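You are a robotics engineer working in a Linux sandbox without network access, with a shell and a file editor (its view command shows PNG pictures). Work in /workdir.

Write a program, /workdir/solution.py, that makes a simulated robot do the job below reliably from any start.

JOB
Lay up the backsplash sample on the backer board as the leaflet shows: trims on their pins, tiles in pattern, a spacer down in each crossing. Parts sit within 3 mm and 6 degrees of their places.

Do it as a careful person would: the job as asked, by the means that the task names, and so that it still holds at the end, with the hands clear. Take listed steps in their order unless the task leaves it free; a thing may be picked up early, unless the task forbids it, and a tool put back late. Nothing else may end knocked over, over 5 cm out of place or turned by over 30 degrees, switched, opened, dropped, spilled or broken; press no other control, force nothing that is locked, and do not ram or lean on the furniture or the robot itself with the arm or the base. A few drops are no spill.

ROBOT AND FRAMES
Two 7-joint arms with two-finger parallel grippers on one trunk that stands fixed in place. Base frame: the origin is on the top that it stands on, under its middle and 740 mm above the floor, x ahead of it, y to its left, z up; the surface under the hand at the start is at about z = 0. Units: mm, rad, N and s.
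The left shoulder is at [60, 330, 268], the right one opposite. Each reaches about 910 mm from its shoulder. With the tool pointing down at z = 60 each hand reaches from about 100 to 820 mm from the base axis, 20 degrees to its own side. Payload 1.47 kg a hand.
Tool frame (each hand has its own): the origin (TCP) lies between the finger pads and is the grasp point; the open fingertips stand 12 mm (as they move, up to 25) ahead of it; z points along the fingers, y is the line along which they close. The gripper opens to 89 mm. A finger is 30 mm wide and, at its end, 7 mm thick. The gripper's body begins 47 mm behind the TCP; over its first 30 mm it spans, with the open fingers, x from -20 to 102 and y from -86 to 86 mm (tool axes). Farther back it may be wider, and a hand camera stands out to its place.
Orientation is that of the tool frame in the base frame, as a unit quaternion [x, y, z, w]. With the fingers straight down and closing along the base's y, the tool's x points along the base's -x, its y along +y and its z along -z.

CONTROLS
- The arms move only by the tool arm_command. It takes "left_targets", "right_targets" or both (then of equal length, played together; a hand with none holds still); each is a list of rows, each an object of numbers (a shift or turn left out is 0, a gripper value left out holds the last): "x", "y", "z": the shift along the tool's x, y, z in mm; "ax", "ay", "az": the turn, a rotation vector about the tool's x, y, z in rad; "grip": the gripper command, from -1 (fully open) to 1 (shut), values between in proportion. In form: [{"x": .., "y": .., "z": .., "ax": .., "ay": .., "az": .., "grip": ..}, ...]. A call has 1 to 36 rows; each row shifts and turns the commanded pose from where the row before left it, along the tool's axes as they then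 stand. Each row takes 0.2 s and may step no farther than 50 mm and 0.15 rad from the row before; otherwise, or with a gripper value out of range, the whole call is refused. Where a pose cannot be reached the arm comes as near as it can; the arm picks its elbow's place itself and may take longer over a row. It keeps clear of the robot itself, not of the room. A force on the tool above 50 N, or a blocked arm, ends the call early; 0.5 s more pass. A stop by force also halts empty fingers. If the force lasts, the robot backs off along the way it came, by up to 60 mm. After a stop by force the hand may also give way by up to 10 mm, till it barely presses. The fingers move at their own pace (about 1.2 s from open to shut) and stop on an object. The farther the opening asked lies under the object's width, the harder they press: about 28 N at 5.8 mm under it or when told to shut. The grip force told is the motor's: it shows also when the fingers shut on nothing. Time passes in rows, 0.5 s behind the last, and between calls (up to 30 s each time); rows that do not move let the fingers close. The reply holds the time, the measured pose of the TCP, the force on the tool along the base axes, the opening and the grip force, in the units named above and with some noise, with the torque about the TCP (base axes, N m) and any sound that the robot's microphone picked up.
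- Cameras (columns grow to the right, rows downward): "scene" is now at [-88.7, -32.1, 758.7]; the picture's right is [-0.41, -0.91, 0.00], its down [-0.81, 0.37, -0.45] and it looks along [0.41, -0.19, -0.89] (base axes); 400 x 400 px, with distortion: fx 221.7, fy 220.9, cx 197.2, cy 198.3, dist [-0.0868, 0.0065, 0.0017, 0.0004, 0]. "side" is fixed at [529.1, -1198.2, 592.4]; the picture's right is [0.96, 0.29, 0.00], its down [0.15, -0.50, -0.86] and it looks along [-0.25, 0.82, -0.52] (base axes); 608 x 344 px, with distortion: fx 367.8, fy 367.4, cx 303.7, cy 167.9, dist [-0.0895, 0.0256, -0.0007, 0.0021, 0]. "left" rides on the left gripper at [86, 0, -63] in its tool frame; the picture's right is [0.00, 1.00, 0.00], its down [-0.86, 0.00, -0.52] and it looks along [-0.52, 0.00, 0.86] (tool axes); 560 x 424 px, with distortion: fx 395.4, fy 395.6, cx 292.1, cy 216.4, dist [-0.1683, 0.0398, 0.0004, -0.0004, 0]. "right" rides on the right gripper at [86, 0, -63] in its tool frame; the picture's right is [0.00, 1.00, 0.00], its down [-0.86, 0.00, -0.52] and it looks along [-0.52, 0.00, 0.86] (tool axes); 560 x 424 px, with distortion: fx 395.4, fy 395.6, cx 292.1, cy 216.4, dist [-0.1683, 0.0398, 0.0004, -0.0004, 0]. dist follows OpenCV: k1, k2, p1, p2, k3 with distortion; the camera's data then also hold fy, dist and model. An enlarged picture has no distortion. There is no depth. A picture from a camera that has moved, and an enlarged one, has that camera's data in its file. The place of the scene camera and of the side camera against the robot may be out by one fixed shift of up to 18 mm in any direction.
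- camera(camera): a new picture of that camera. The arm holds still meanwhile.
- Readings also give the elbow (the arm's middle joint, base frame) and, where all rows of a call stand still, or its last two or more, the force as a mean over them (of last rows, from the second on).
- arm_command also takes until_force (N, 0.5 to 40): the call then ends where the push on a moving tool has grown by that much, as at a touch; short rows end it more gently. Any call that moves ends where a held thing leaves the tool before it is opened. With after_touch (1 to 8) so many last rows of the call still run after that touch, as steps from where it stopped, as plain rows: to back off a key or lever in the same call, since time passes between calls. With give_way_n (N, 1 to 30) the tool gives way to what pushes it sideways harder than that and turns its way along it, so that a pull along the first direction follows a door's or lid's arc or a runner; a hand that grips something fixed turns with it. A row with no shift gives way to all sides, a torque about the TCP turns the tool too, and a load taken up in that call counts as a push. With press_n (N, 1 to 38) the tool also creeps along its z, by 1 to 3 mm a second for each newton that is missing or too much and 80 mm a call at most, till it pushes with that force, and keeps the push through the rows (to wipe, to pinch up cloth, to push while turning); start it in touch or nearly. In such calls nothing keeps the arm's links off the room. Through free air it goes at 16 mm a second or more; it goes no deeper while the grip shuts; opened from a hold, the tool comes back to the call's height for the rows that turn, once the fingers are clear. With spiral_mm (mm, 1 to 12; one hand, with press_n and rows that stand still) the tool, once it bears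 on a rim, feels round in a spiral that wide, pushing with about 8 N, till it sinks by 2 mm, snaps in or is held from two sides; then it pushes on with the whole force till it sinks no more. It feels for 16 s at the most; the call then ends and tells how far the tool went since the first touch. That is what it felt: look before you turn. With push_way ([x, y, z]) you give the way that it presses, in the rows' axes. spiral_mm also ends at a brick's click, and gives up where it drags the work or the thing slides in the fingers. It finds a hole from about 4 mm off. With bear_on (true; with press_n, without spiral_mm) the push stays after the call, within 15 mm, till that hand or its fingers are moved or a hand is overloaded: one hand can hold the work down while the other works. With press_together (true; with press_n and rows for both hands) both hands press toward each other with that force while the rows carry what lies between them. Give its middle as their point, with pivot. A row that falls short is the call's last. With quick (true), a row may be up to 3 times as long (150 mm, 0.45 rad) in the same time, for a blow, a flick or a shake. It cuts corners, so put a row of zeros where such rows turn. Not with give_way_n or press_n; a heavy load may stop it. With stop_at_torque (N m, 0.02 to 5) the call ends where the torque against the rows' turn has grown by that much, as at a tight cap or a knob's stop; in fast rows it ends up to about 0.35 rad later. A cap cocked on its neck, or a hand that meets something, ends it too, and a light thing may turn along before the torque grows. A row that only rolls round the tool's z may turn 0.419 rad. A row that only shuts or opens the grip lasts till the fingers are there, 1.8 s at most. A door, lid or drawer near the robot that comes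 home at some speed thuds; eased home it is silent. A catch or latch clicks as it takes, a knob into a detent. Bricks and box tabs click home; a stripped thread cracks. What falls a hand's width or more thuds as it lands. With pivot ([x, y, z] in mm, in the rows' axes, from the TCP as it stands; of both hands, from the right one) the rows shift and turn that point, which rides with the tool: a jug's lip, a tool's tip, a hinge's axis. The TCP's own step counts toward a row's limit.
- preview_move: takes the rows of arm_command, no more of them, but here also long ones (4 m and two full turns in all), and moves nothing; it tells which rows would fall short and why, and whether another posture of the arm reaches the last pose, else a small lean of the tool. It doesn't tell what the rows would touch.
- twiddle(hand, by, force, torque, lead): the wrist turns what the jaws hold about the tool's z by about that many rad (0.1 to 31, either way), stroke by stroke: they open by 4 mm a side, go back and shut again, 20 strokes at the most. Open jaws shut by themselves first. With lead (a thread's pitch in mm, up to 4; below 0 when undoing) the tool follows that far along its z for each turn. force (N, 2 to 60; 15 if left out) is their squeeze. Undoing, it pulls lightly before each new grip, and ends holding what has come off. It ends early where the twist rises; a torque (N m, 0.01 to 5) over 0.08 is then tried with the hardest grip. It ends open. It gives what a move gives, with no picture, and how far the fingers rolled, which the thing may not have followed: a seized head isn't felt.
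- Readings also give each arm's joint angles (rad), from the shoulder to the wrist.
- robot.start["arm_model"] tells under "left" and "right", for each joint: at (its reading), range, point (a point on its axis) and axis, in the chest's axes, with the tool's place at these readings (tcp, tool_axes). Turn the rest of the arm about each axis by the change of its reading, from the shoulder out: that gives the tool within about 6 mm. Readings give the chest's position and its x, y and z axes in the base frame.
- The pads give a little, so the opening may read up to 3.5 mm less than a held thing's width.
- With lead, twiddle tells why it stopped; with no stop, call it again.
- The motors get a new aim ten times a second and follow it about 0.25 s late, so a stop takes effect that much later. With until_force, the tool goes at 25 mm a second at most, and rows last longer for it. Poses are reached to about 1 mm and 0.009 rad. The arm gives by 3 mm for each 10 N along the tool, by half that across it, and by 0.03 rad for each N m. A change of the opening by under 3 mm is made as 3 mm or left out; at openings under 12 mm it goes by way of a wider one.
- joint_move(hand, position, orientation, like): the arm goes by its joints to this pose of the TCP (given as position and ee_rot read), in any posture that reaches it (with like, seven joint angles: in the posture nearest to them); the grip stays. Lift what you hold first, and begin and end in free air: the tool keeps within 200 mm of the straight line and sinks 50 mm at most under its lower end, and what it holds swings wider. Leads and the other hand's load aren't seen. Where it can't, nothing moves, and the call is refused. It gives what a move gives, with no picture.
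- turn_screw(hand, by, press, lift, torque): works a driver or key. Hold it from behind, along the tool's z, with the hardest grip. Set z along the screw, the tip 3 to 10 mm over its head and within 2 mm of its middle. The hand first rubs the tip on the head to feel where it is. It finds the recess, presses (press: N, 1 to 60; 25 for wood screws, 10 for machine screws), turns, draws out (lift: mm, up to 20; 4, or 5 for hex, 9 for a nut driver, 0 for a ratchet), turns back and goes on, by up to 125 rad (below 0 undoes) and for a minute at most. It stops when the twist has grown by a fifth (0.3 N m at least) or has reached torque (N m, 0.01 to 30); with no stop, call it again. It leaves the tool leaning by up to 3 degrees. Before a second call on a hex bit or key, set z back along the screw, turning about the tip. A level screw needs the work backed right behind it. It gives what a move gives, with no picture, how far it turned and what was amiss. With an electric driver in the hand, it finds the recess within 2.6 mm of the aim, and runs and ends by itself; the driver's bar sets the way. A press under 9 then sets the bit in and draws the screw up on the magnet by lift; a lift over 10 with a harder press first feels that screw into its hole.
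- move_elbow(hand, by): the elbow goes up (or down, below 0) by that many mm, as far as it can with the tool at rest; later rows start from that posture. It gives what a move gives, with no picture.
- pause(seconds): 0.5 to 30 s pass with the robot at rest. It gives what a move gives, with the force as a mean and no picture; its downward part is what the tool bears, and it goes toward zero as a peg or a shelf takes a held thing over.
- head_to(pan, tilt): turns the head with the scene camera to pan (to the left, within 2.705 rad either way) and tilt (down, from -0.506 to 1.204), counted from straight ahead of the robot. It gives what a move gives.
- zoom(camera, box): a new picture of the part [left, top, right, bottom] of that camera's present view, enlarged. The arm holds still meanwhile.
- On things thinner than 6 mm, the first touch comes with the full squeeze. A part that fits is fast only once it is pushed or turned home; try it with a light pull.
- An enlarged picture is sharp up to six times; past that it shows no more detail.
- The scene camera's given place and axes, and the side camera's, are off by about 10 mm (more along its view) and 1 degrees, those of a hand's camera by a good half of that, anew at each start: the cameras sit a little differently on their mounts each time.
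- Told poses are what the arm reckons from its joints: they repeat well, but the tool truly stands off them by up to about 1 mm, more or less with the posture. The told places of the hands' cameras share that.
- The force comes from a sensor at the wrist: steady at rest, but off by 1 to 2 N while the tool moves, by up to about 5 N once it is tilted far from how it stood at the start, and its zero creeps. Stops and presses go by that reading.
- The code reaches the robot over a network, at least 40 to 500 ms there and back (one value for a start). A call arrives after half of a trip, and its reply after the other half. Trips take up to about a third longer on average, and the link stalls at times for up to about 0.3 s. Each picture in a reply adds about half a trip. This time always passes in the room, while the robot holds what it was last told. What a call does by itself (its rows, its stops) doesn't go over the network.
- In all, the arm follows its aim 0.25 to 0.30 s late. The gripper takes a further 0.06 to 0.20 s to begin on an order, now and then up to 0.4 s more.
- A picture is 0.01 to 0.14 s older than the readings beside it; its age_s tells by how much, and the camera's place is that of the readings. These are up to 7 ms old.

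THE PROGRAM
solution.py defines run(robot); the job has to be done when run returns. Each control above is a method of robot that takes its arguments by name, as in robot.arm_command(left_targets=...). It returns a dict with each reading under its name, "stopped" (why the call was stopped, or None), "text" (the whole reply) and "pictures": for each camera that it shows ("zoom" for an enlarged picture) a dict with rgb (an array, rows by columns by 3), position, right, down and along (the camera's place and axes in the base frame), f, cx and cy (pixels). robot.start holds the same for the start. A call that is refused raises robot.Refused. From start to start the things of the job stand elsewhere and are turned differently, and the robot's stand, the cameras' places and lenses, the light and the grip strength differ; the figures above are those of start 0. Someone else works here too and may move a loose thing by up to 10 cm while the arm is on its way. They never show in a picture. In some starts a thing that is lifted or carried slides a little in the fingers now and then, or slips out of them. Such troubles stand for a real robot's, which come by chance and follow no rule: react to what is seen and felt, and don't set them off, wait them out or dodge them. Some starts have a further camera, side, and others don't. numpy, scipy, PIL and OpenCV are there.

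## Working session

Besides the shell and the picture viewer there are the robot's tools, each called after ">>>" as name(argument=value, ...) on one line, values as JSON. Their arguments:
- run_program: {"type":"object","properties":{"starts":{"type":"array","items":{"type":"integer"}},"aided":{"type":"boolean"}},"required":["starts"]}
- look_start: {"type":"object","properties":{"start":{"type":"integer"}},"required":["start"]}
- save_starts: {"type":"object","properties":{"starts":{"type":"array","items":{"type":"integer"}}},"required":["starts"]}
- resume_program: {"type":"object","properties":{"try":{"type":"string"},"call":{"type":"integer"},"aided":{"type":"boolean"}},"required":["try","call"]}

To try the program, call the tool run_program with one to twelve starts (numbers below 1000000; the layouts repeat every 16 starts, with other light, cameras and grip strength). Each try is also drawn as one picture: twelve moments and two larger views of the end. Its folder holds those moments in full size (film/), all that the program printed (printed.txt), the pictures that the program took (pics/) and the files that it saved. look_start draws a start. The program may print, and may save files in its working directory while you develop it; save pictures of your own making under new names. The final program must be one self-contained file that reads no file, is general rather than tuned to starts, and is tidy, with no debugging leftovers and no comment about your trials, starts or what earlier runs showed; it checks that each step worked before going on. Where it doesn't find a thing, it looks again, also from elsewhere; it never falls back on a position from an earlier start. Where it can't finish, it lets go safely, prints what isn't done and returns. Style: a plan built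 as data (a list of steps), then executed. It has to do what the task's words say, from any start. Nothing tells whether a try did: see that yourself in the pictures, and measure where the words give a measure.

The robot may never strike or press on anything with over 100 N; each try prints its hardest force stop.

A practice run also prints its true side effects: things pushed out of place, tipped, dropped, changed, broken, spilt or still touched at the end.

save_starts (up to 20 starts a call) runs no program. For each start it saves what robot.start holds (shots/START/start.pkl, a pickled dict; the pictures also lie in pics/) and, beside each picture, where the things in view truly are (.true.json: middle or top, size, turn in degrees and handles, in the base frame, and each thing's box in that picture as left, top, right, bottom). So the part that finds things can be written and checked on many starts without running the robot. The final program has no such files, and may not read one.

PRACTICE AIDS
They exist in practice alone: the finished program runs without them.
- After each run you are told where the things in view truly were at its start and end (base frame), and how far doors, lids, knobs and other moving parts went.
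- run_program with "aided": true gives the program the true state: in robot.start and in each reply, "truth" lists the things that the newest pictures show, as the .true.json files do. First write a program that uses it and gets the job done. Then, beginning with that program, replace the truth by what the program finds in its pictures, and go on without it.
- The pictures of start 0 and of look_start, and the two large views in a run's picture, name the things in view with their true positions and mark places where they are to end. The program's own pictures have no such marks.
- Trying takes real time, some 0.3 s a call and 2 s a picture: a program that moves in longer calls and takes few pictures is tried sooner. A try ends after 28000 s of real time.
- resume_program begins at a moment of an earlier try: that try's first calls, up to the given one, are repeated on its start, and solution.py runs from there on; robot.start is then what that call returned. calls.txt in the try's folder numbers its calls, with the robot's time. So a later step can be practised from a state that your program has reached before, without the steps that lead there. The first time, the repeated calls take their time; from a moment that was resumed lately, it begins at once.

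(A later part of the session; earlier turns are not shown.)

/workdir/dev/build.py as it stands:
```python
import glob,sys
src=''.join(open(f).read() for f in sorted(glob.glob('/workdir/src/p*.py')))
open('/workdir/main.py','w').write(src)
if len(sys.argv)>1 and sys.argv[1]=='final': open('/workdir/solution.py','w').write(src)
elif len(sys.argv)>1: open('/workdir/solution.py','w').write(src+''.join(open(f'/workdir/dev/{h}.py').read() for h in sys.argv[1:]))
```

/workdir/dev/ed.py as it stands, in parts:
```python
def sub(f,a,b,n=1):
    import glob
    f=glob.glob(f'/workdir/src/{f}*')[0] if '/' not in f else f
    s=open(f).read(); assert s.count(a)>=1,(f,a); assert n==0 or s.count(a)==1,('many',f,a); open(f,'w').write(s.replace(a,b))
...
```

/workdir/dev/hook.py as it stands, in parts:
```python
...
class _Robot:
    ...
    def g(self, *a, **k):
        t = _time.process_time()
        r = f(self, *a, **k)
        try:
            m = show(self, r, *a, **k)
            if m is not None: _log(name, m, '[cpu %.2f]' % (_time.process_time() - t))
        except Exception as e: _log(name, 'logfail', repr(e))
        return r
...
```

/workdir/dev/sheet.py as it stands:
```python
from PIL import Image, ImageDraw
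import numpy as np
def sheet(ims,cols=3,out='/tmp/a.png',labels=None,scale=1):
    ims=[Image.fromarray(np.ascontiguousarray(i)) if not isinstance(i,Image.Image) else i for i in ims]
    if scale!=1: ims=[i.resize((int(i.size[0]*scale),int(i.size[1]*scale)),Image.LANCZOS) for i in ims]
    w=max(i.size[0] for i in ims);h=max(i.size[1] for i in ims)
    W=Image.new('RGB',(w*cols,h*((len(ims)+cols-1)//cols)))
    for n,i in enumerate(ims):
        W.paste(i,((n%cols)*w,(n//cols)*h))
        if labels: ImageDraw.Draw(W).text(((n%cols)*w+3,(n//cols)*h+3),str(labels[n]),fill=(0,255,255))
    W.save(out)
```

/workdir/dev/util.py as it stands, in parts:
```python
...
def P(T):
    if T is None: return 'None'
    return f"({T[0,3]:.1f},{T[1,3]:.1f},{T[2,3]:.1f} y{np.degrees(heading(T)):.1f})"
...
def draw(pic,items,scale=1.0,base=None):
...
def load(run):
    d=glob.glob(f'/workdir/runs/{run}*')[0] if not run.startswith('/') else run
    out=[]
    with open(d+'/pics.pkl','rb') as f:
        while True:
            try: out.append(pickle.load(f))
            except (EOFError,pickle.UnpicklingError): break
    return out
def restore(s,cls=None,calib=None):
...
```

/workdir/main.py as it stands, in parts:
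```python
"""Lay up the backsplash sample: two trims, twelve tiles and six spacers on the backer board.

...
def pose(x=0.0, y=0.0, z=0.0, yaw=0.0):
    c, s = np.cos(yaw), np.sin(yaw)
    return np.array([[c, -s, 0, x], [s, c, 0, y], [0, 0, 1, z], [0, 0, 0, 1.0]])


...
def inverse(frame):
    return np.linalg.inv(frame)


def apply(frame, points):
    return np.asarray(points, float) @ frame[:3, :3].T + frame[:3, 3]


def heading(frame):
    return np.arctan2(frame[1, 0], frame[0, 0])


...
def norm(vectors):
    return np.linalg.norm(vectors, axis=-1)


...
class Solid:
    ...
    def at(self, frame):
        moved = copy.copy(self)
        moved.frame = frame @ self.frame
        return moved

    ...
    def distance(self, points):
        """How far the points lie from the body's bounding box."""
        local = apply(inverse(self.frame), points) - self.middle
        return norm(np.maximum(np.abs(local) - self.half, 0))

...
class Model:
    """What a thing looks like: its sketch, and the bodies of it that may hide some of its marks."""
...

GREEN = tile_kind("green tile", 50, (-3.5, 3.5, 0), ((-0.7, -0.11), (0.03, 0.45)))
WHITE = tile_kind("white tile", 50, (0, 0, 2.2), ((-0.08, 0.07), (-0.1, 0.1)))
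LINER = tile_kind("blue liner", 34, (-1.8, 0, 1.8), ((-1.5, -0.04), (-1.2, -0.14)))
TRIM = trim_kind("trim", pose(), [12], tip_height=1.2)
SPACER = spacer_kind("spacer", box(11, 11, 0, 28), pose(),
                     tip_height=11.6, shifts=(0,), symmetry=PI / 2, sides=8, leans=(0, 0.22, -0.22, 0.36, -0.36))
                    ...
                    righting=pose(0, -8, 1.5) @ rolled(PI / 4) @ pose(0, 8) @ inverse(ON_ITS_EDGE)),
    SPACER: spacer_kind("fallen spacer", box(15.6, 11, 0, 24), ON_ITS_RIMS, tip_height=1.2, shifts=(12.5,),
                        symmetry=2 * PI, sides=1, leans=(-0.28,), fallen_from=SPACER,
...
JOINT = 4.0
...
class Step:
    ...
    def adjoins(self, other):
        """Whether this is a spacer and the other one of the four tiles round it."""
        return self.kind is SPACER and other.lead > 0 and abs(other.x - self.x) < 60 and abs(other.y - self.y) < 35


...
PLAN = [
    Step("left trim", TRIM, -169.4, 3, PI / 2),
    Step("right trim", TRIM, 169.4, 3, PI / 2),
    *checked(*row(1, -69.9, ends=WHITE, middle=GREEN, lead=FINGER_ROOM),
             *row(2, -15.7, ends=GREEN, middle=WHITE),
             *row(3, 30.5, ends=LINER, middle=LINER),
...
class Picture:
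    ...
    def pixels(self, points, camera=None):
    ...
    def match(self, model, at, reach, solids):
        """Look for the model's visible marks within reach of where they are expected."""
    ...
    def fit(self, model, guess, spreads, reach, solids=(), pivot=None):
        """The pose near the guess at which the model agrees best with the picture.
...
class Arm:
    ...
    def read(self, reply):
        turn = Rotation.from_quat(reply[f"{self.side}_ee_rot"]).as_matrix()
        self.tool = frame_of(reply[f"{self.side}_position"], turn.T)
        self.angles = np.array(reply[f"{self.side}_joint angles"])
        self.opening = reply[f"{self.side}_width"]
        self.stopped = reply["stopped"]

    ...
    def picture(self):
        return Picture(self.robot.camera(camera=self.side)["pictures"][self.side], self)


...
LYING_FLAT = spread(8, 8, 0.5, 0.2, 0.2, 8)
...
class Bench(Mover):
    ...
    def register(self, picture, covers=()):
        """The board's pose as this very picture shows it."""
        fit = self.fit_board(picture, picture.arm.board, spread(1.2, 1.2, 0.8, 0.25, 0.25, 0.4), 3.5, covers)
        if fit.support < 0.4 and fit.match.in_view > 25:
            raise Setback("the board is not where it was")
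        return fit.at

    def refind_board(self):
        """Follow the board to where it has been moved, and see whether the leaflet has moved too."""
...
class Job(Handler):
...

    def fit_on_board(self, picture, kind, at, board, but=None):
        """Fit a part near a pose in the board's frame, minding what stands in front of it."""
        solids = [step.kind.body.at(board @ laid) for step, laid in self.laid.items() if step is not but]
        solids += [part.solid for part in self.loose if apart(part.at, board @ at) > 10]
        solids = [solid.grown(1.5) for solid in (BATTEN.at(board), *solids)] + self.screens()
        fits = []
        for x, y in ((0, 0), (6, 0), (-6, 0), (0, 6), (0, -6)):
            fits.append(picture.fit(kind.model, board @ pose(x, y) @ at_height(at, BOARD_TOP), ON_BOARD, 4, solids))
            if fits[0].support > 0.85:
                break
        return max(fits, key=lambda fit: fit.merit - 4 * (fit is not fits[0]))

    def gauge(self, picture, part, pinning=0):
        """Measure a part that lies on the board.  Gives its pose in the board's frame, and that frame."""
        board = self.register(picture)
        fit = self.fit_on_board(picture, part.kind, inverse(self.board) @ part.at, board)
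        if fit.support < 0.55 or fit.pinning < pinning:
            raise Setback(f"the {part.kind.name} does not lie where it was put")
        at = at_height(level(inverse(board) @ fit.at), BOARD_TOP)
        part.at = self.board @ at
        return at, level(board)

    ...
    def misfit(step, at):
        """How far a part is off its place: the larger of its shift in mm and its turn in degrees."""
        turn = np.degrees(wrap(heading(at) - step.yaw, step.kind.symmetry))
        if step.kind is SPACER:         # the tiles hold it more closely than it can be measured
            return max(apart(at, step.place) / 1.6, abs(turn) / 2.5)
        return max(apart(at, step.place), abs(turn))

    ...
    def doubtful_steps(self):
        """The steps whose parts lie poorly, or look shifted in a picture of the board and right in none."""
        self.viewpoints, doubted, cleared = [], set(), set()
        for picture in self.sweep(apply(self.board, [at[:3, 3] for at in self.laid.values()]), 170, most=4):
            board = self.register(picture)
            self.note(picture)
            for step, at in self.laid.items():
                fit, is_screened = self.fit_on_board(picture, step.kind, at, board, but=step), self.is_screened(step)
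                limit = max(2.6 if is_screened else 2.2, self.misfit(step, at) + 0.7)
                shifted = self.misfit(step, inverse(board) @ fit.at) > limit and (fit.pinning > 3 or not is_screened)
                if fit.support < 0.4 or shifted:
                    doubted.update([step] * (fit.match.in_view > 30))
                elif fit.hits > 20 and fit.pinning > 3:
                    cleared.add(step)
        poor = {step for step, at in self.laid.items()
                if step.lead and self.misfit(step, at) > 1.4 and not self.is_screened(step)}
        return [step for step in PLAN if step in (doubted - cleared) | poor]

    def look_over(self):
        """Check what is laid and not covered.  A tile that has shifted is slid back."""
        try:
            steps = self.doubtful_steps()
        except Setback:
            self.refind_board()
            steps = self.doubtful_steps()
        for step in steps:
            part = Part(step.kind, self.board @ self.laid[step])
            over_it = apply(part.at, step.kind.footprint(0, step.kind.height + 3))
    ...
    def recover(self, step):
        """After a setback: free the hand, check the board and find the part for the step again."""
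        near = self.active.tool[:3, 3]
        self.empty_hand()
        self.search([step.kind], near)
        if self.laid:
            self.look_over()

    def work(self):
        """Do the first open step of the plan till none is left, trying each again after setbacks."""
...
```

```bash
cd /workdir && export OMP_NUM_THREADS=1 && cat > /tmp/f.py <<'EOF'
import sys; sys.path.insert(0,'/workdir/dev')
from util import *
S={s['n']:s for s in load('041_start650')}; ims=[];labs=[]
for n in (200,201,229,235):
    b,pic=restore(S[n]); part=[p for p in b.loose if p.kind.is_spacer][0]
    f=pic.fit(part.kind.model,part.at,LYING_FLAT,7)
    c=pic.pixels(part.at[:3,3]); im=draw(pic,[(f,(255,0,255))],scale=3)
    x,y=(c*3).astype(int); ims.append(cv2.resize(im[max(y-330,0):y+330,max(x-330,0):x+330],(660,660))); labs.append(f'{n} {P(f.at)} {f.hits}/{f.match.in_view}')
    print([x for x in S[n]['truth'] if 'spacer' in x['name']])
sheet(ims,cols=2,out='/tmp/v.png',labels=labs)
EOF
python3 /tmp/f.py;  W=200 dev/L 041_start650 1451 1560 | grep -v "fit_board\|picture #\|NONE\|250 routes\|note #" | head -40; grep -a -h "pick_up fallen spacer\|not close on the fallen sp" runs/*/log.txt | cut -c1-130 | tail -40
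```

```text
[{'name': 'cross spacer', 'centre': [647.0, 388.0, 10.0], 'size': [22.0, 22.0, 28.0], 'yaw': 49.0, 'tilt': 104, 'foot_top_z': [-8.0, 28.0]}]
[{'name': 'cross spacer', 'centre': [647.0, 388.0, 10.0], 'size': [22.0, 22.0, 28.0], 'yaw': 49.0, 'tilt': 104, 'foot_top_z': [-8.0, 28.0]}]
[{'name': 'cross spacer', 'centre': [646.0, 388.0, 10.0], 'size': [22.0, 22.0, 28.0], 'yaw': 55.0, 'tilt': 104, 'foot_top_z': [-8.0, 28.0]}]
[{'name': 'cross spacer', 'centre': [776.0, 347.0, 14.0], 'size': [22.0, 22.0, 28.0], 'yaw': 92.0, 'tilt': 0, 'foot_top_z': [0.0, 28.0]}]
[1451.9 c1016] enter 89 routes -> left cost 3.5 (647.5,387.0,113.5 y105.4 tilt0.0,20.1) (647.5,387.0,53.5 y105.4 tilt0.0,20.1) (617.8,382.8,53.5 y105.4 tilt0.0,20.1)
[1451.9 c1017] SETBACK the fallen spacer is not where it was
[1455.0 c1019] enter 226 routes -> left cost -12.0 (668.0,449.5,200.0 y90.0)
[1469.8 c1028] doubtful_steps DOUBT ['right white tile of row 4'] [cpu 2.87]
[1475.9 c1029] enter 3 routes -> left cost 0.1 (384.1,-11.9,78.0 y85.0)
[1475.9 c1030] gauge #240 white tile (108.4,76.7,12.0 y0.2) 89/89 pin19 TRUE [384.0, 4.0, 17.0] y-95.0 t0
[1477.1 c1031] enter 3 routes -> left cost 2.7 (384.1,-11.9,78.0 y85.0)
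[1477.1 c1032] gauge #241 white tile (108.4,76.7,12.0 y0.2) 89/89 pin19 TRUE [384.0, 4.0, 17.0] y-95.0 t0
[1477.1 c1032] finish ----- right white tile of row 4
[1492.1 c1038] enter 320 routes -> left cost 14.4 (776.8,352.4,100.0 y92.5 tilt-0.0,12.6) (776.8,352.4,38.9 y92.5 tilt0.0,12.6) (776.8,352.4,83.9 y92.5 tilt-0.0,12.6) (451.5,346.1,83.9 y85.0 tilt-0.0,
[1492.1 c1039] note wanted (777.3,347.0,0.0 y1.4) #242 green:0 white:0 blue :0 trim:0 space:1
[1494.1 c1041] enter 320 routes -> left cost 10.6 (777.2,352.6,100.0 y91.4 tilt-0.0,12.6) (777.2,352.6,38.9 y91.4 tilt-0.0,12.6) (777.2,352.6,83.9 y91.4 tilt-0.0,12.6) (451.5,346.1,83.9 y85.0 tilt-0.0
[1496.7 c1044] note wanted (777.2,347.2,0.0 y2.6) #243 green:0 white:0 blue :0 trim:0 space:1
[1501.0 c1046] feel_down by 28.0 short -0.7
[1502.9 c1047] pick_up spacer (777.2,347.2,0.0 y2.6) hold (0.0,5.6,39.7 y90.0 tilt-0.0,12.6) w 14.0 TRUE [776.0, 347.0, 14.0] y92.0 t0
[1513.7 c1050] feel_down by 19.0 short 4.9
[1515.7 c1052] move_aside -> True [cpu 5.34]
[1517.7 c1054] enter 320 routes -> left cost 1.5 (451.0,340.6,100.0 y40.0) (451.0,340.6,37.1 y40.0) (451.0,340.6,82.1 y40.0) (363.5,60.0,82.1 y-50.0) (363.5,60.0,64.1 y-50.0) (363.5,60.0,49.1 y-50.0)
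[1517.7 c1055] note wanted (453.4,339.6,0.0 y-95.6) #244 green:0 white:0 blue :0 trim:0 space:1
[1520.4 c1057] enter 320 routes -> left cost 2.3 (453.4,339.6,100.0 y-5.6) (453.4,339.6,37.1 y-5.6) (453.4,339.6,82.1 y-5.6) (363.5,60.0,82.1 y-5.0) (363.5,60.0,64.1 y-5.0) (363.5,60.0,49.1 y-5.0)
[1521.4 c1059] note wanted (453.5,339.2,0.0 y-95.5) #245 green:0 white:0 blue :0 trim:0 space:1
[1524.5 c1060] feel_down by 28.0 short -0.0
[1526.3 c1061] pick_up spacer (453.5,339.2,0.0 y-95.5) hold (0.0,0.0,36.9 y90.0) w 14.0 TRUE [452.0, 339.0, 14.0] y84.0 t0
[1533.2 c1064] in_hand #246 hold (-0.0,-0.1,36.9 y87.6) 25/29 pin14
[1534.5 c1066] in_hand #247 hold (-0.5,-0.7,36.9 y85.2) 21/28 pin10
[1536.2 c1068] in_hand #248 hold (-0.3,-0.4,36.9 y86.3) 26/28 pin13
[1536.2 c1068] line_up goal (363.5,60.2,48.8 y-8.6) from (363.4,61.2,63.9 y-9.8)
[1538.8 c1070] feel_down by 15.0 short 12.1
[1539.9 c1072] in_hand #249 hold (-0.1,-0.5,36.9 y86.4) 26/27 pin13
[1539.9 c1072] line_up goal (363.3,60.1,48.8 y-8.5) from (363.4,60.6,64.2 y-8.8)
[1543.2 c1075] feel_down by 15.0 short 12.6
[1544.2 c1077] in_hand #250 hold (-0.2,-0.3,36.9 y86.8) 24/28 pin13
[1544.2 c1077] line_up goal (363.4,60.2,48.8 y-8.0) from (362.6,60.5,63.6 y-8.7)
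[1546.7 c1079] feel_down by 15.0 short 12.5
[1547.8 c1081] in_hand #251 hold (-0.2,-0.2,36.9 y88.3) 23/29 pin12
[1547.8 c1081] line_up goal (363.7,59.8,48.8 y-6.6) from (363.5,59.8,63.6 y-8.3)
[1550.2 c1083] feel_down by 15.0 short 12.2
[1551.2 c1085] in_hand #252 hold (-0.2,0.4,36.9 y87.6) 25/29 pin14
[1551.2 c1085] line_up goal (364.2,60.0,48.8 y-7.3) from (363.5,59.9,64.1 y-6.5)
[1554.4 c1087] feel_down by 15.0 short 4.2
[ 217.3 c108] pick_up fallen spacer (168.6,-510.8,0.0 y-91.5) hold (19.6,-0.0,28.8 y0.0 tilt-0.0,16.0) w 13.7 [cpu 0.34]
[ 284.9 c145] pick_up fallen spacer (457.8,-233.9,0.0 y-160.6) hold (19.6,0.0,29.3 y0.0 tilt-0.0,16.0) w 13.7 [cpu 0.36]
[ 358.0 c184] pick_up fallen spacer (474.0,-557.4,0.0 y-67.5) hold (19.6,-0.0,28.9 y-0.0 tilt-0.0,16.0) w 14.0 [cpu 0.34]
[ 147.3 c82] pick_up fallen spacer (210.8,36.2,0.0 y-165.1) hold (19.6,-0.0,28.8 y0.0 tilt0.0,16.0) w 13.9 [cpu 0.39]
[ 213.9 c130] pick_up fallen spacer (455.1,-444.6,0.0 y-136.1) hold (19.6,0.0,28.5 y-0.0 tilt-0.0,16.0) w 13.9 [cpu 0.37]
[ 271.1 c169] pick_up fallen spacer (464.4,-84.2,0.0 y174.3) hold (19.6,-0.0,28.9 y-0.0 tilt0.0,16.0) w 13.7 [cpu 0.38]
[ 189.1 c108] pick_up fallen spacer (478.0,-131.1,0.0 y-117.7) hold (19.6,-0.0,28.8 y0.0 tilt0.0,16.0) w 13.6 [cpu 0.34]
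[ 260.4 c164] pick_up fallen spacer (422.6,-418.6,0.0 y-131.5) hold (19.6,0.0,28.6 y0.0 tilt0.0,16.0) w 13.6 [cpu 0.43]
[ 323.5 c203] pick_up fallen spacer (401.3,55.1,0.0 y176.9) hold (19.6,0.0,28.6 y-0.0 tilt0.0,16.0) w 14.0 [cpu 0.35]
[ 382.8 c246] pick_up fallen spacer (456.9,-417.2,0.0 y147.0) hold (19.6,0.0,29.2 y-0.0 tilt-0.0,16.0) w 14.0 [cpu 0.34]
[3356.1 c1804] pick_up fallen spacer (364.0,-433.0,0.0 y52.0) hold (19.6,0.0,29.0 y0.0 tilt0.0,16.0) w 13.6 [cpu 0.46]
[1272.8 c793] pick_up fallen spacer (537.2,-144.6,0.0 y170.0) hold (19.6,0.0,29.1 y-0.0 tilt-0.0,16.0) w 13.7 [cpu 0.43]
[1120.3 c737] pick_up fallen spacer (327.9,-278.2,0.0 y95.3) hold (19.6,0.0,28.5 y0.0 tilt-0.0,16.0) w 14.1 TRUE [306.0, -51.0, 19
[1245.1 c894] SETBACK the fingers did not close on the fallen spacer
[1286.3 c920] SETBACK the fingers did not close on the fallen spacer
[1330.2 c946] SETBACK the fingers did not close on the fallen spacer
[1373.6 c972] SETBACK the fingers did not close on the fallen spacer
```

View /tmp/v.png

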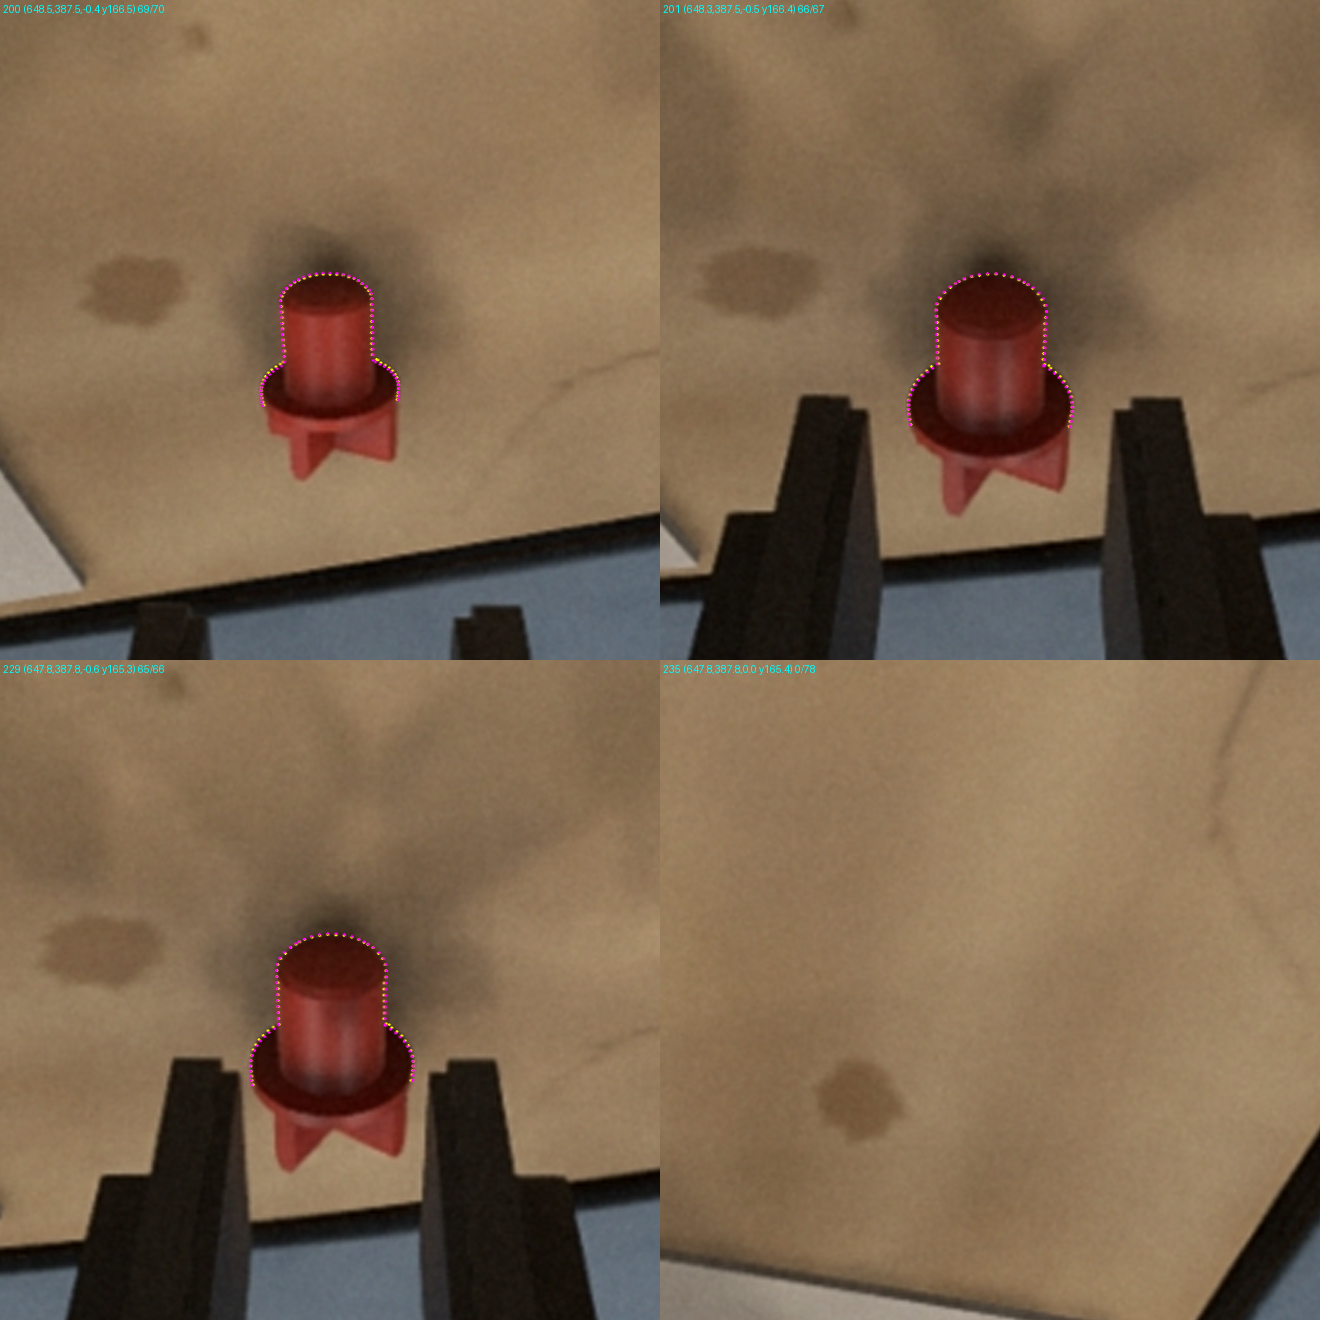

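```bash
cd /workdir && export OMP_NUM_THREADS=1 && cat dev/fallen.py; cat > /tmp/joint.py <<'EOF'
"""old and joint-aware fits of tiles on the board against the truth, close and wide views"""
import sys,re,glob; sys.path.insert(0,'/workdir/dev')
from util import *
from multiprocessing import Pool
cv2.setNumThreads(1)
def aware(b,kind,at,but,k):
    sk=kind.model.sketch.copy()
    near=[s.kind.body.at(l).distance(apply(at,sk[:,0]))<7 for s,l in b.laid.items() if s is not but and s.kind is not SPACER]
    sk[np.any(near,axis=0),4]+=k
    return replace(kind,model=Model(sk))
def one(d):
    out=[]; S=load(d); log=open(d+'/log.txt').read()
    gauged={int(m[1]):(m[2],float(m[3]),float(m[4]),float(m[5])) for m in re.finditer(r'gauge #(\d+) (green tile|white tile|blue liner) \((\S+?),(\S+?),\S+ y(\S+?)\)',log)}
    tb=[x for s in S for x in (s['truth'] or []) if x['name']=='backer board'][-1]
    B=pose(*tb['centre'][:2],0,heading(S[-1]['board']))
    for s in S:
        wide=165<s['tool'][2,3]<175 and len(s['laid'])>3
        if not (wide or s['n'] in gauged): continue
        b,pic=restore(s)
        try: board=b.register(pic)
        except Setback: continue
        T=[apply(inverse(B),np.array(x['centre']))[:2] for x in s['truth'] if 'tile' in x['name']]
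        if wide: todo=[(st.kind,at,st) for st,at in b.laid.items() if st.lead]
        else:
            name,x,y,_=gauged[s['n']]; part=min(b.loose,key=lambda p:norm((inverse(b.board)@p.at)[:2,3]-(x,y)))
            todo=[(part.kind,inverse(b.board)@part.at,None)]
        for kind,at,but in todo:
            t=min(T,key=lambda p:norm(p-at[:2,3]))
            if norm(t-at[:2,3])>15: continue
            row=[]
            for k in (0,0.4):
                f=b.fit_on_board(pic,aware(b,kind,at,but,k),at,board,but)
                row.append((f.support,f.pinning,*((inverse(board)@f.at)[:2,3]-t),f.match.in_view))
            view='wide' if wide else 'close' if abs(s['tool'][2,3]-78)<2 else 'push'
            out.append((view,kind.name,any(x.kind is SPACER for x in b.laid),d[-3:],s['n'],np.array(row)))
    return out
with Pool(2) as p: R=sum(p.map(one,sorted(glob.glob('/workdir/runs/041_*')),1),[])
pickle.dump(R,open('/tmp/joint.pkl','wb'))
for view in ('push','close','wide'):
  for kind in ('green tile','blue liner','white tile'):
    for sp in (False,True):
        A=np.array([r[5] for r in R if r[:3]==(view,kind,sp) and r[5][0,4]>30])
        if len(A):
            for k in (0,1):
                a=A[:,k]; g=a[a[:,1]>3]
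                print(view,kind,int(sp),k,len(a),'sup',np.percentile(a[:,0],(0,5,50)),'pinned %.2f'%(len(g)/len(a)),'err',np.percentile(norm(g[:,2:4]),(50,90,100)))
EOF
python3 /tmp/joint.py
```

```text
def _run(robot):
    job = Job(robot); job.survey(); rng = np.random.default_rng(int(job.board[0, 3] * 100))
    for n in range(4):
        try:
            parts = [p for p in job.loose if p.kind is SPACER]
            route = job.approach([parts[rng.integers(len(parts))]], lambda part: job.carry_routes(part))
            if route is None: continue
            job.pick_up(route); arm = route.arm
            arm.go(route.stops[LIFT]); _log('INJECT knock')
            arm.follow([at_height(arm.aim @ pitched(0.75), 42)])
            arm.set_opening(40); job.held = None
            arm.follow([route.stops[LIFT]]); job.withdraw(arm)
            job.search([SPACER], arm.tool[:3, 3])
            for k in range(3):
                try:
                    fallen = [p for p in job.loose if p.kind.fallen_from] or [job.loose[-1]]
                    if fallen[0].kind is SPACER:
                        job.approach(fallen, lambda part: job.carry_routes(part)); break
                    if job.move_aside(fallen):
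                        job.note(job.active.picture()); _log('RIGHTED?', job.loose[-1].kind.name)
                    else: job.drag_clear(fallen, 25)
                except Setback:
                    job.empty_hand(); job.search([SPACER], arm.tool[:3, 3])
        except Setback:
            job.empty_hand()
    job.stand_clear()
push green tile 0 0 137 sup [0.72 0.88 0.98] pinned 1.00 err [0.6  1.14 2.07]
push green tile 0 1 137 sup [0.77 0.9  0.97] pinned 1.00 err [0.6  1.17 2.06]
push blue liner 0 0 99 sup [0.88 0.9  0.98] pinned 1.00 err [0.53 1.19 1.72]
push blue liner 0 1 99 sup [0.88 0.94 0.98] pinned 0.98 err [0.53 1.22 1.74]
push white tile 0 0 169 sup [0.84 0.89 0.98] pinned 0.96 err [0.69 1.44 3.11]
push white tile 0 1 169 sup [0.84 0.89 0.98] pinned 0.96 err [0.69 1.44 3.11]
close green tile 0 0 48 sup [0.64 0.66 0.79] pinned 1.00 err [0.55 1.15 2.1 ]
close green tile 0 1 48 sup [0.82 0.9  0.98] pinned 1.00 err [0.54 1.07 1.9 ]
close green tile 1 0 38 sup [0.55 0.59 0.82] pinned 0.95 err [0.82 1.63 2.31]
close green tile 1 1 38 sup [0.85 0.94 0.99] pinned 1.00 err [0.71 1.33 1.66]
close blue liner 0 0 57 sup [0.66 0.73 0.87] pinned 1.00 err [0.64 1.37 1.89]
close blue liner 0 1 57 sup [0.79 0.9  0.97] pinned 1.00 err [0.5  0.91 1.64]
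close blue liner 1 0 38 sup [0.59 0.63 0.79] pinned 1.00 err [0.85 1.72 2.92]
close blue liner 1 1 38 sup [0.72 0.83 0.98] pinned 0.95 err [0.76 1.31 2.33]
close white tile 0 0 89 sup [0.86 0.98 1.  ] pinned 1.00 err [0.66 1.18 2.17]
close white tile 0 1 89 sup [0.86 0.95 1.  ] pinned 1.00 err [0.66 1.19 2.17]
close white tile 1 0 72 sup [0.88 0.91 1.  ] pinned 1.00 err [0.67 1.2  2.31]
close white tile 1 1 72 sup [0.88 0.91 1.  ] pinned 1.00 err [0.67 1.2  2.3 ]
wide green tile 0 0 167 sup [0.57 0.71 0.96] pinned 0.98 err [0.7  1.42 2.7 ]
wide green tile 0 1 167 sup [0.6  0.68 0.99] pinned 1.00 err [1.14 2.05 3.72]
wide green tile 1 0 209 sup [0.43 0.61 0.93] pinned 0.92 err [0.76 1.4  2.56]
wide green tile 1 1 209 sup [0.43 0.63 0.94] pinned 0.95 err [0.96 2.   3.02]
wide blue liner 0 0 113 sup [0.6  0.77 0.99] pinned 0.98 err [0.64 1.67 2.35]
wide blue liner 0 1 113 sup [0.57 0.64 0.99] pinned 1.00 err [0.79 1.82 3.16]
wide blue liner 1 0 151 sup [0.65 0.85 0.98] pinned 0.34 err [0.6  1.22 3.14]
wide blue liner 1 1 151 sup [0.51 0.61 0.89] pinned 0.39 err [0.86 1.46 2.56]
wide white tile 0 0 209 sup [0.6  0.67 1.  ] pinned 1.00 err [1.24 2.78 3.46]
wide white tile 0 1 209 sup [0.6  0.67 1.  ] pinned 1.00 err [1.25 2.8  3.48]
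wide white tile 1 0 243 sup [0.55 0.59 1.  ] pinned 0.98 err [0.96 2.51 4.1 ]
wide white tile 1 1 243 sup [0.55 0.59 1.  ] pinned 0.98 err [0.99 2.51 4.09]
```

```bash
cd /workdir && export OMP_NUM_THREADS=1 && cat > /tmp/e2.py <<'EOF'
import sys; sys.path.insert(0,'/workdir/dev')
from ed import *
sub('p8','def fit_on_board(self, picture, kind, at, board, but=None):','def fit_on_board(self, picture, model, at, board, but=None):')
sub('p8','fits.append(picture.fit(kind.model, board @ pose(x, y)','fits.append(picture.fit(model, board @ pose(x, y)')
sub('p8','''    def gauge(self, picture, part, pinning=0):
        """Measure a part that lies on the board.  Gives its pose in the board's frame, and that frame."""
        board = self.register(picture)
        fit = self.fit_on_board(picture, part.kind, inverse(self.board) @ part.at, board)
''','''    def model_between_joints(self, kind, at):
        """The model for a close view: a coloured tile's edges also show against the dark of a closed joint."""
        if kind not in (GREEN, LINER) or not self.laid:
            return kind.model
        sketch = kind.model.sketch.copy()
        gaps = [step.kind.body.at(laid).distance(apply(at, sketch[:, 0])) for step, laid in self.laid.items()]
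        sketch[np.min(gaps, axis=0) < JOINT + 3, 4] += 0.4
        return Model(sketch)

    def gauge(self, picture, part, pinning=0):
        """Measure a part that lies on the board.  Gives its pose in the board's frame, and that frame."""
        board, at = self.register(picture), inverse(self.board) @ part.at
        fit = self.fit_on_board(picture, self.model_between_joints(part.kind, at), at, board)
''')
sub('p8','''                fit, is_screened = self.fit_on_board(picture, step.kind, at, board, but=step), self.is_screened(step)
''','''                fit = self.fit_on_board(picture, step.kind.model, at, board, but=step)
                is_screened = self.is_screened(step)
''')
sub('p8','''        return [step for step in PLAN if step in (doubted - cleared) | poor]

    def look_over(self):
        """Check what is laid and not covered.  A tile that has shifted is slid back."""
        try:
            steps = self.doubtful_steps()
        except Setback:
            self.refind_board()
            steps = self.doubtful_steps()
        for step in steps:
''','''        return (doubted - cleared) | poor

    def look_over(self, suspects=()):
        """Check what is laid and not covered, the suspects from close by.  A tile that has shifted is slid back."""
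        try:
            doubtful = self.doubtful_steps()
        except Setback:
            self.refind_board()
            doubtful = self.doubtful_steps()
        for step in sorted(doubtful.union(suspects), key=PLAN.index):
''')
sub('p8','''        if self.laid:
            self.look_over()

''','''        if self.laid:
            self.look_over([laid for laid in self.laid if self.variety and step.adjoins(laid)])

''')
sub('p2','tip_height=1.2, shifts=(12.5,),','tip_height=1.2, shifts=(14.5, 16),')
EOF
python3 /tmp/e2.py && python3 dev/build.py && awk 'length>120' main.py; sed -n '/^def stroke/,/^def drawn_line/p' src/p1_geometry.py; grep -n "fit_on_board" dev/*.py; cat > /tmp/close6.py <<'EOF'
import sys,re,glob; sys.path.insert(0,'/workdir/dev')
from util import *
data=pickle.load(open('/tmp/close.pkl','rb')); E=[]
for run,s,name,t in data:
    b,pic=restore(s); step=[x for x in PLAN if x.name==name][0]
    try: at,_=b.gauge(pic,b.loose[-1],pinning=2)
    except Setback as e: print(run,s['n'],e); continue
    E.append((norm((at-step.place)[:2,3]-t),b.misfit(step,at)))
print(np.percentile(E,(50,90,97,100),axis=0).T)
EOF
python3 /tmp/close6.py
```

```text
def stroke(a, b, normals, tint, step):
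    a, b = np.array(a, float), np.array(b, float)
    count = max(1, round(norm(b - a) / step))
    return np.array([[a + (b - a) * (k + 0.5) / count, unit(b - a), *normals, tint]
                     for k in range(count)])


def drawn_line(a, b, tint, step):
dev/locked_eval.py:17:            fit=b.fit_on_board(pic,step.kind,at,board,but=step)
[[0.7  1.51 2.01 2.33]
 [0.7  1.33 1.62 2.08]]
```

```bash
cd /workdir && python3 dev/build.py hook job fallen && python3 -c "import ast;ast.parse(open('solution.py').read())" && tail -12 solution.py
```

```text
                try:
                    fallen = [p for p in job.loose if p.kind.fallen_from] or [job.loose[-1]]
                    if fallen[0].kind is SPACER:
                        job.approach(fallen, lambda part: job.carry_routes(part)); break
                    if job.move_aside(fallen):
                        job.note(job.active.picture()); _log('RIGHTED?', job.loose[-1].kind.name)
                    else: job.drag_clear(fallen, 25)
                except Setback:
                    job.empty_hand(); job.search([SPACER], arm.tool[:3, 3])
        except Setback:
            job.empty_hand()
    job.stand_clear()
```

>>> run_program(starts=[650,629,631,633,635,636])

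```text
start 650: the program ran to its end; ended at 355 s after 214 calls; force stops 1, the hardest at 90 N; side effects: none; picture: runs/042_start650/film.png
truly, at the start (base frame, mm): backer board middle [317.0, 118.0, 11.0], turned -95.0 degrees; edge trim middle [432.0, -388.0, 6.0], turned -77.0 degrees; edge trim middle [221.0, -343.0, 6.0], turned 89.0 degrees; wall tile middle [128.0, -54.0, 5.0], turned -90.0 degrees; wall tile middle [482.0, 552.0, 5.0], turned -93.0 degrees; wall tile middle [27.0, 456.0, 5.0], turned 164.0 degrees; wall tile middle [455.0, 383.0, 5.0], turned -92.0 degrees; wall tile middle [213.0, 392.0, 5.0], turned -108.0 degrees; wall tile middle [405.0, 529.0, 5.0], turned -87.0 degrees; liner tile middle [468.0, -170.0, 5.0], turned 93.0 degrees; liner tile middle [173.0, -212.0, 5.0], turned -39.0 degrees; liner tile middle [312.0, -160.0, 5.0], turned -90.0 degrees; wall tile middle [215.0, 554.0, 5.0], turned 179.0 degrees; wall tile middle [334.0, 392.0, 5.0], turned -75.0 degrees; wall tile middle [82.0, 184.0, 5.0], turned 131.0 degrees; cross spacer middle [599.0, 384.0, 14.0], turned 24.0 degrees
truly, at the end (base frame, mm): backer board middle [317.0, 118.0, 11.0], turned -95.0 degrees; edge trim middle [432.0, -388.0, 6.0], turned -77.0 degrees; edge trim middle [221.0, -343.0, 6.0], turned 89.0 degrees; wall tile middle [128.0, -54.0, 5.0], turned -90.0 degrees; wall tile middle [482.0, 552.0, 5.0], turned -93.0 degrees; wall tile middle [27.0, 456.0, 5.0], turned 164.0 degrees; wall tile middle [455.0, 383.0, 5.0], turned -92.0 degrees; wall tile middle [213.0, 392.0, 5.0], turned -108.0 degrees; wall tile middle [405.0, 529.0, 5.0], turned -87.0 degrees; liner tile middle [468.0, -170.0, 5.0],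 turned 93.0 degrees; liner tile middle [173.0, -212.0, 5.0], turned -39.0 degrees; liner tile middle [312.0, -160.0, 5.0], turned -90.0 degrees; wall tile middle [215.0, 554.0, 5.0], turned 179.0 degrees; wall tile middle [334.0, 392.0, 5.0], turned -75.0 degrees; wall tile middle [82.0, 184.0, 5.0], turned 131.0 degrees; cross spacer middle [543.0, 401.0, 14.0], turned -67.0 degrees
354.3 47 cpu 43 setbacks 6

start 629: the program ran to its end; ended at 320 s after 182 calls; force stops 0; side effects: none; picture: runs/042_start629/film.png
truly, at the start (base frame, mm): backer board middle [422.0, -7.0, 11.0], turned -179.0 degrees; edge trim middle [38.0, -215.0, 6.0], turned -64.0 degrees; edge trim middle [-4.0, 173.0, 6.0], turned -34.0 degrees; wall tile middle [413.0, 208.0, 5.0], turned 32.0 degrees; wall tile middle [732.0, -273.0, 5.0], turned -169.0 degrees; wall tile middle [900.0, -227.0, 5.0], turned -79.0 degrees; wall tile middle [680.0, -159.0, 5.0], turned -177.0 degrees; wall tile middle [683.0, 36.0, 5.0], turned -86.0 degrees; wall tile middle [817.0, -91.0, 5.0], turned -135.0 degrees; liner tile middle [115.0, -2.0, 5.0], turned -174.0 degrees; liner tile middle [94.0, -81.0, 5.0], turned 164.0 degrees; liner tile middle [166.0, 134.0, 5.0], turned 180.0 degrees; wall tile middle [744.0, 234.0, 5.0], turned 151.0 degrees; wall tile middle [687.0, -71.0, 5.0], turned -165.0 degrees; wall tile middle [789.0, 85.0, 5.0], turned -10.0 degrees; cross spacer middle [589.0, -170.0, 14.0], turned -179.0 degrees
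truly, at the end (base frame, mm): backer board middle [422.0, -7.0, 11.0], turned -179.0 degrees; edge trim middle [38.0, -215.0, 6.0], turned -64.0 degrees; edge trim middle [-4.0, 173.0, 6.0], turned -34.0 degrees; wall tile middle [413.0, 208.0, 5.0], turned 32.0 degrees; wall tile middle [732.0, -273.0, 5.0], turned -169.0 degrees; wall tile middle [900.0, -227.0, 5.0], turned -79.0 degrees; wall tile middle [680.0, -159.0, 5.0], turned -177.0 degrees; wall tile middle [683.0, 36.0, 5.0], turned -86.0 degrees; wall tile middle [817.0, -91.0, 5.0], turned -135.0 degrees; liner tile middle [115.0, -2.0, 5.0], turned -174.0 degrees; liner tile middle [94.0, -81.0, 5.0], turned 164.0 degrees; liner tile middle [166.0, 134.0, 5.0], turned 180.0 degrees; wall tile middle [744.0, 234.0, 5.0], turned 151.0 degrees; wall tile middle [687.0, -71.0, 5.0], turned -165.0 degrees; wall tile middle [789.0, 85.0, 5.0], turned -10.0 degrees; cross spacer middle [589.0, -170.0, 14.0], turned -179.0 degrees
319.9 44 cpu 91 setbacks 9

start 631: the program ran to its end; ended at 222 s after 148 calls; force stops 0; side effects: none; picture: runs/042_start631/film.png
truly, at the start (base frame, mm): backer board middle [280.0, -385.0, 11.0], turned -88.0 degrees; edge trim middle [190.0, -825.0, 6.0], turned 113.0 degrees; edge trim middle [8.0, -577.0, 6.0], turned 150.0 degrees; wall tile middle [258.0, -707.0, 5.0], turned 177.0 degrees; wall tile middle [465.0, 52.0, 5.0], turned 92.0 degrees; wall tile middle [290.0, 24.0, 5.0], turned -80.0 degrees; wall tile middle [453.0, -160.0, 5.0], turned -94.0 degrees; wall tile middle [579.0, -68.0, 5.0], turned -164.0 degrees; wall tile middle [366.0, 20.0, 5.0], turned -93.0 degrees; liner tile middle [442.0, -572.0, 5.0],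 turned -91.0 degrees; liner tile middle [486.0, -787.0, 5.0], turned 3.0 degrees; liner tile middle [399.0, -863.0, 5.0], turned -163.0 degrees; wall tile middle [129.0, 62.0, 5.0], turned 10.0 degrees; wall tile middle [333.0, -115.0, 5.0], turned -92.0 degrees; wall tile middle [62.0, -173.0, 5.0], turned 176.0 degrees; cross spacer middle [444.0, -309.0, 14.0], turned 142.0 degrees
truly, at the end (base frame, mm): backer board middle [280.0, -385.0, 11.0], turned -88.0 degrees; edge trim middle [190.0, -825.0, 6.0], turned 113.0 degrees; edge trim middle [8.0, -577.0, 6.0], turned 150.0 degrees; wall tile middle [258.0, -707.0, 5.0], turned 177.0 degrees; wall tile middle [465.0, 52.0, 5.0], turned 92.0 degrees; wall tile middle [290.0, 24.0, 5.0], turned -80.0 degrees; wall tile middle [453.0, -160.0, 5.0], turned -94.0 degrees; wall tile middle [579.0, -68.0, 5.0], turned -164.0 degrees; wall tile middle [366.0, 20.0, 5.0], turned -93.0 degrees; liner tile middle [442.0, -572.0, 5.0], turned -91.0 degrees; liner tile middle [486.0, -787.0, 5.0], turned 3.0 degrees; liner tile middle [399.0, -863.0, 5.0], turned -163.0 degrees; wall tile middle [129.0, 62.0, 5.0], turned 10.0 degrees; wall tile middle [333.0, -115.0, 5.0], turned -92.0 degrees; wall tile middle [62.0, -173.0, 5.0], turned 176.0 degrees; cross spacer middle [444.0, -309.0, 14.0], turned 142.0 degrees
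221.5 33 cpu 23 setbacks 2

start 633: the program ran to its end; ended at 363 s after 223 calls; force stops 0; side effects: none; picture: runs/042_start633/film.png
truly, at the start (base frame, mm): backer board middle [312.0, -290.0, 11.0], turned -90.0 degrees; edge trim middle [235.0, -704.0, 6.0], turned -89.0 degrees; edge trim middle [267.0, -771.0, 6.0], turned 107.0 degrees; wall tile middle [215.0, -567.0, 5.0], turned -77.0 degrees; wall tile middle [568.0, 155.0, 5.0], turned 24.0 degrees; wall tile middle [135.0, -11.0, 5.0], turned -98.0 degrees; wall tile middle [450.0, 0.0, 5.0], turned -98.0 degrees; wall tile middle [440.0, 129.0, 5.0], turned 120.0 degrees; wall tile middle [586.0, 29.0, 5.0], turned -55.0 degrees; liner tile middle [445.0, -586.0, 5.0], turned -80.0 degrees; liner tile middle [336.0, -597.0, 5.0], turned 147.0 degrees; liner tile middle [12.0, -495.0, 5.0], turned -84.0 degrees; wall tile middle [168.0, 118.0, 5.0], turned 177.0 degrees; wall tile middle [303.0, 41.0, 5.0], turned -80.0 degrees; wall tile middle [215.0, -35.0, 5.0], turned -86.0 degrees; cross spacer middle [472.0, -171.0, 14.0], turned -131.0 degrees
truly, at the end (base frame, mm): backer board middle [312.0, -290.0, 11.0], turned -90.0 degrees; edge trim middle [235.0, -704.0, 6.0], turned -89.0 degrees; edge trim middle [267.0, -771.0, 6.0], turned 107.0 degrees; wall tile middle [215.0, -567.0, 5.0], turned -77.0 degrees; wall tile middle [568.0, 155.0, 5.0], turned 24.0 degrees; wall tile middle [135.0, -11.0, 5.0], turned -98.0 degrees; wall tile middle [450.0, 0.0, 5.0], turned -98.0 degrees; wall tile middle [440.0, 129.0, 5.0], turned 120.0 degrees; wall tile middle [586.0, 29.0, 5.0], turned -55.0 degrees; liner tile middle [445.0, -586.0, 5.0],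 turned -80.0 degrees; liner tile middle [336.0, -597.0, 5.0], turned 147.0 degrees; liner tile middle [12.0, -495.0, 5.0], turned -84.0 degrees; wall tile middle [168.0, 118.0, 5.0], turned 177.0 degrees; wall tile middle [303.0, 41.0, 5.0], turned -80.0 degrees; wall tile middle [215.0, -35.0, 5.0], turned -86.0 degrees; cross spacer middle [514.0, -17.0, 14.0], turned -91.0 degrees
363.3 46 cpu 38 setbacks 2

start 635: the program ran to its end; ended at 410 s after 255 calls; force stops 0; side effects: none; picture: runs/042_start635/film.png
truly, at the start (base frame, mm): backer board middle [301.0, -298.0, 11.0], turned -88.0 degrees; edge trim middle [298.0, -692.0, 6.0], turned -91.0 degrees; edge trim middle [287.0, -760.0, 6.0], turned 111.0 degrees; wall tile middle [145.0, -611.0, 5.0], turned 169.0 degrees; wall tile middle [447.0, 163.0, 5.0], turned -91.0 degrees; wall tile middle [296.0, 133.0, 5.0], turned -100.0 degrees; wall tile middle [455.0, -4.0, 5.0], turned -80.0 degrees; wall tile middle [611.0, 40.0, 5.0], turned 86.0 degrees; wall tile middle [377.0, 104.0, 5.0], turned -87.0 degrees; liner tile middle [342.0, -585.0, 5.0], turned -115.0 degrees; liner tile middle [502.0, -643.0, 5.0], turned -87.0 degrees; liner tile middle [125.0, -479.0, 5.0], turned -102.0 degrees; wall tile middle [88.0, 110.0, 5.0], turned -128.0 degrees; wall tile middle [376.0, -19.0, 5.0], turned -89.0 degrees; wall tile middle [101.0, -140.0, 5.0], turned -77.0 degrees; cross spacer middle [537.0, -9.0, 14.0], turned -97.0 degrees
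truly, at the end (base frame, mm): backer board middle [301.0, -298.0, 11.0], turned -88.0 degrees; edge trim middle [298.0, -692.0, 6.0], turned -91.0 degrees; edge trim middle [287.0, -760.0, 6.0], turned 111.0 degrees; wall tile middle [145.0, -611.0, 5.0], turned 169.0 degrees; wall tile middle [447.0, 163.0, 5.0], turned -91.0 degrees; wall tile middle [296.0, 133.0, 5.0], turned -100.0 degrees; wall tile middle [455.0, -4.0, 5.0], turned -80.0 degrees; wall tile middle [611.0, 40.0, 5.0], turned 86.0 degrees; wall tile middle [377.0, 104.0, 5.0], turned -87.0 degrees; liner tile middle [342.0, -585.0, 5.0], turned -115.0 degrees; liner tile middle [502.0, -643.0, 5.0], turned -87.0 degrees; liner tile middle [125.0, -479.0, 5.0], turned -102.0 degrees; wall tile middle [88.0, 110.0, 5.0], turned -128.0 degrees; wall tile middle [376.0, -19.0, 5.0], turned -89.0 degrees; wall tile middle [101.0, -140.0, 5.0], turned -77.0 degrees; cross spacer middle [536.0, -6.0, 14.0], turned -44.0 degrees
409.6 53 cpu 76 setbacks 9

start 636: the program ran to its end; ended at 405 s after 253 calls; force stops 0; side effects: none; picture: runs/042_start636/film.png
truly, at the start (base frame, mm): backer board middle [312.0, -190.0, 11.0], turned -90.0 degrees; edge trim middle [320.0, -575.0, 6.0], turned -90.0 degrees; edge trim middle [430.0, -643.0, 6.0], turned 107.0 degrees; wall tile middle [165.0, -595.0, 5.0], turned -83.0 degrees; wall tile middle [537.0, 268.0, 5.0], turned -52.0 degrees; wall tile middle [282.0, 215.0, 5.0], turned -82.0 degrees; wall tile middle [456.0, 111.0, 5.0], turned -97.0 degrees; wall tile middle [260.0, 67.0, 5.0], turned -87.0 degrees; wall tile middle [376.0, 263.0, 5.0], turned -107.0 degrees; liner tile middle [427.0, -491.0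, 5.0], turned -86.0 degrees; liner tile middle [216.0, -477.0, 5.0], turned 37.0 degrees; liner tile middle [152.0, -140.0, 5.0], turned -87.0 degrees; wall tile middle [175.0, 262.0, 5.0], turned 75.0 degrees; wall tile middle [340.0, 66.0, 5.0], turned -84.0 degrees; wall tile middle [131.0, 59.0, 5.0], turned 94.0 degrees; cross spacer middle [528.0, 128.0, 14.0], turned 73.0 degrees
truly, at the end (base frame, mm): backer board middle [312.0, -190.0, 11.0], turned -90.0 degrees; edge trim middle [320.0, -575.0, 6.0], turned -90.0 degrees; edge trim middle [430.0, -643.0, 6.0], turned 107.0 degrees; wall tile middle [165.0, -595.0, 5.0], turned -83.0 degrees; wall tile middle [537.0, 268.0, 5.0], turned -52.0 degrees; wall tile middle [282.0, 215.0, 5.0], turned -82.0 degrees; wall tile middle [456.0, 111.0, 5.0], turned -97.0 degrees; wall tile middle [260.0, 67.0, 5.0], turned -87.0 degrees; wall tile middle [376.0, 263.0, 5.0], turned -107.0 degrees; liner tile middle [427.0, -491.0, 5.0], turned -86.0 degrees; liner tile middle [216.0, -477.0, 5.0], turned 37.0 degrees; liner tile middle [152.0, -140.0, 5.0], turned -87.0 degrees; wall tile middle [175.0, 262.0, 5.0], turned 75.0 degrees; wall tile middle [340.0, 66.0, 5.0], turned -84.0 degrees; wall tile middle [131.0, 59.0, 5.0], turned 94.0 degrees; cross spacer middle [528.0, 128.0, 14.0], turned 73.0 degrees
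405.4 49 cpu 61 setbacks 5
```

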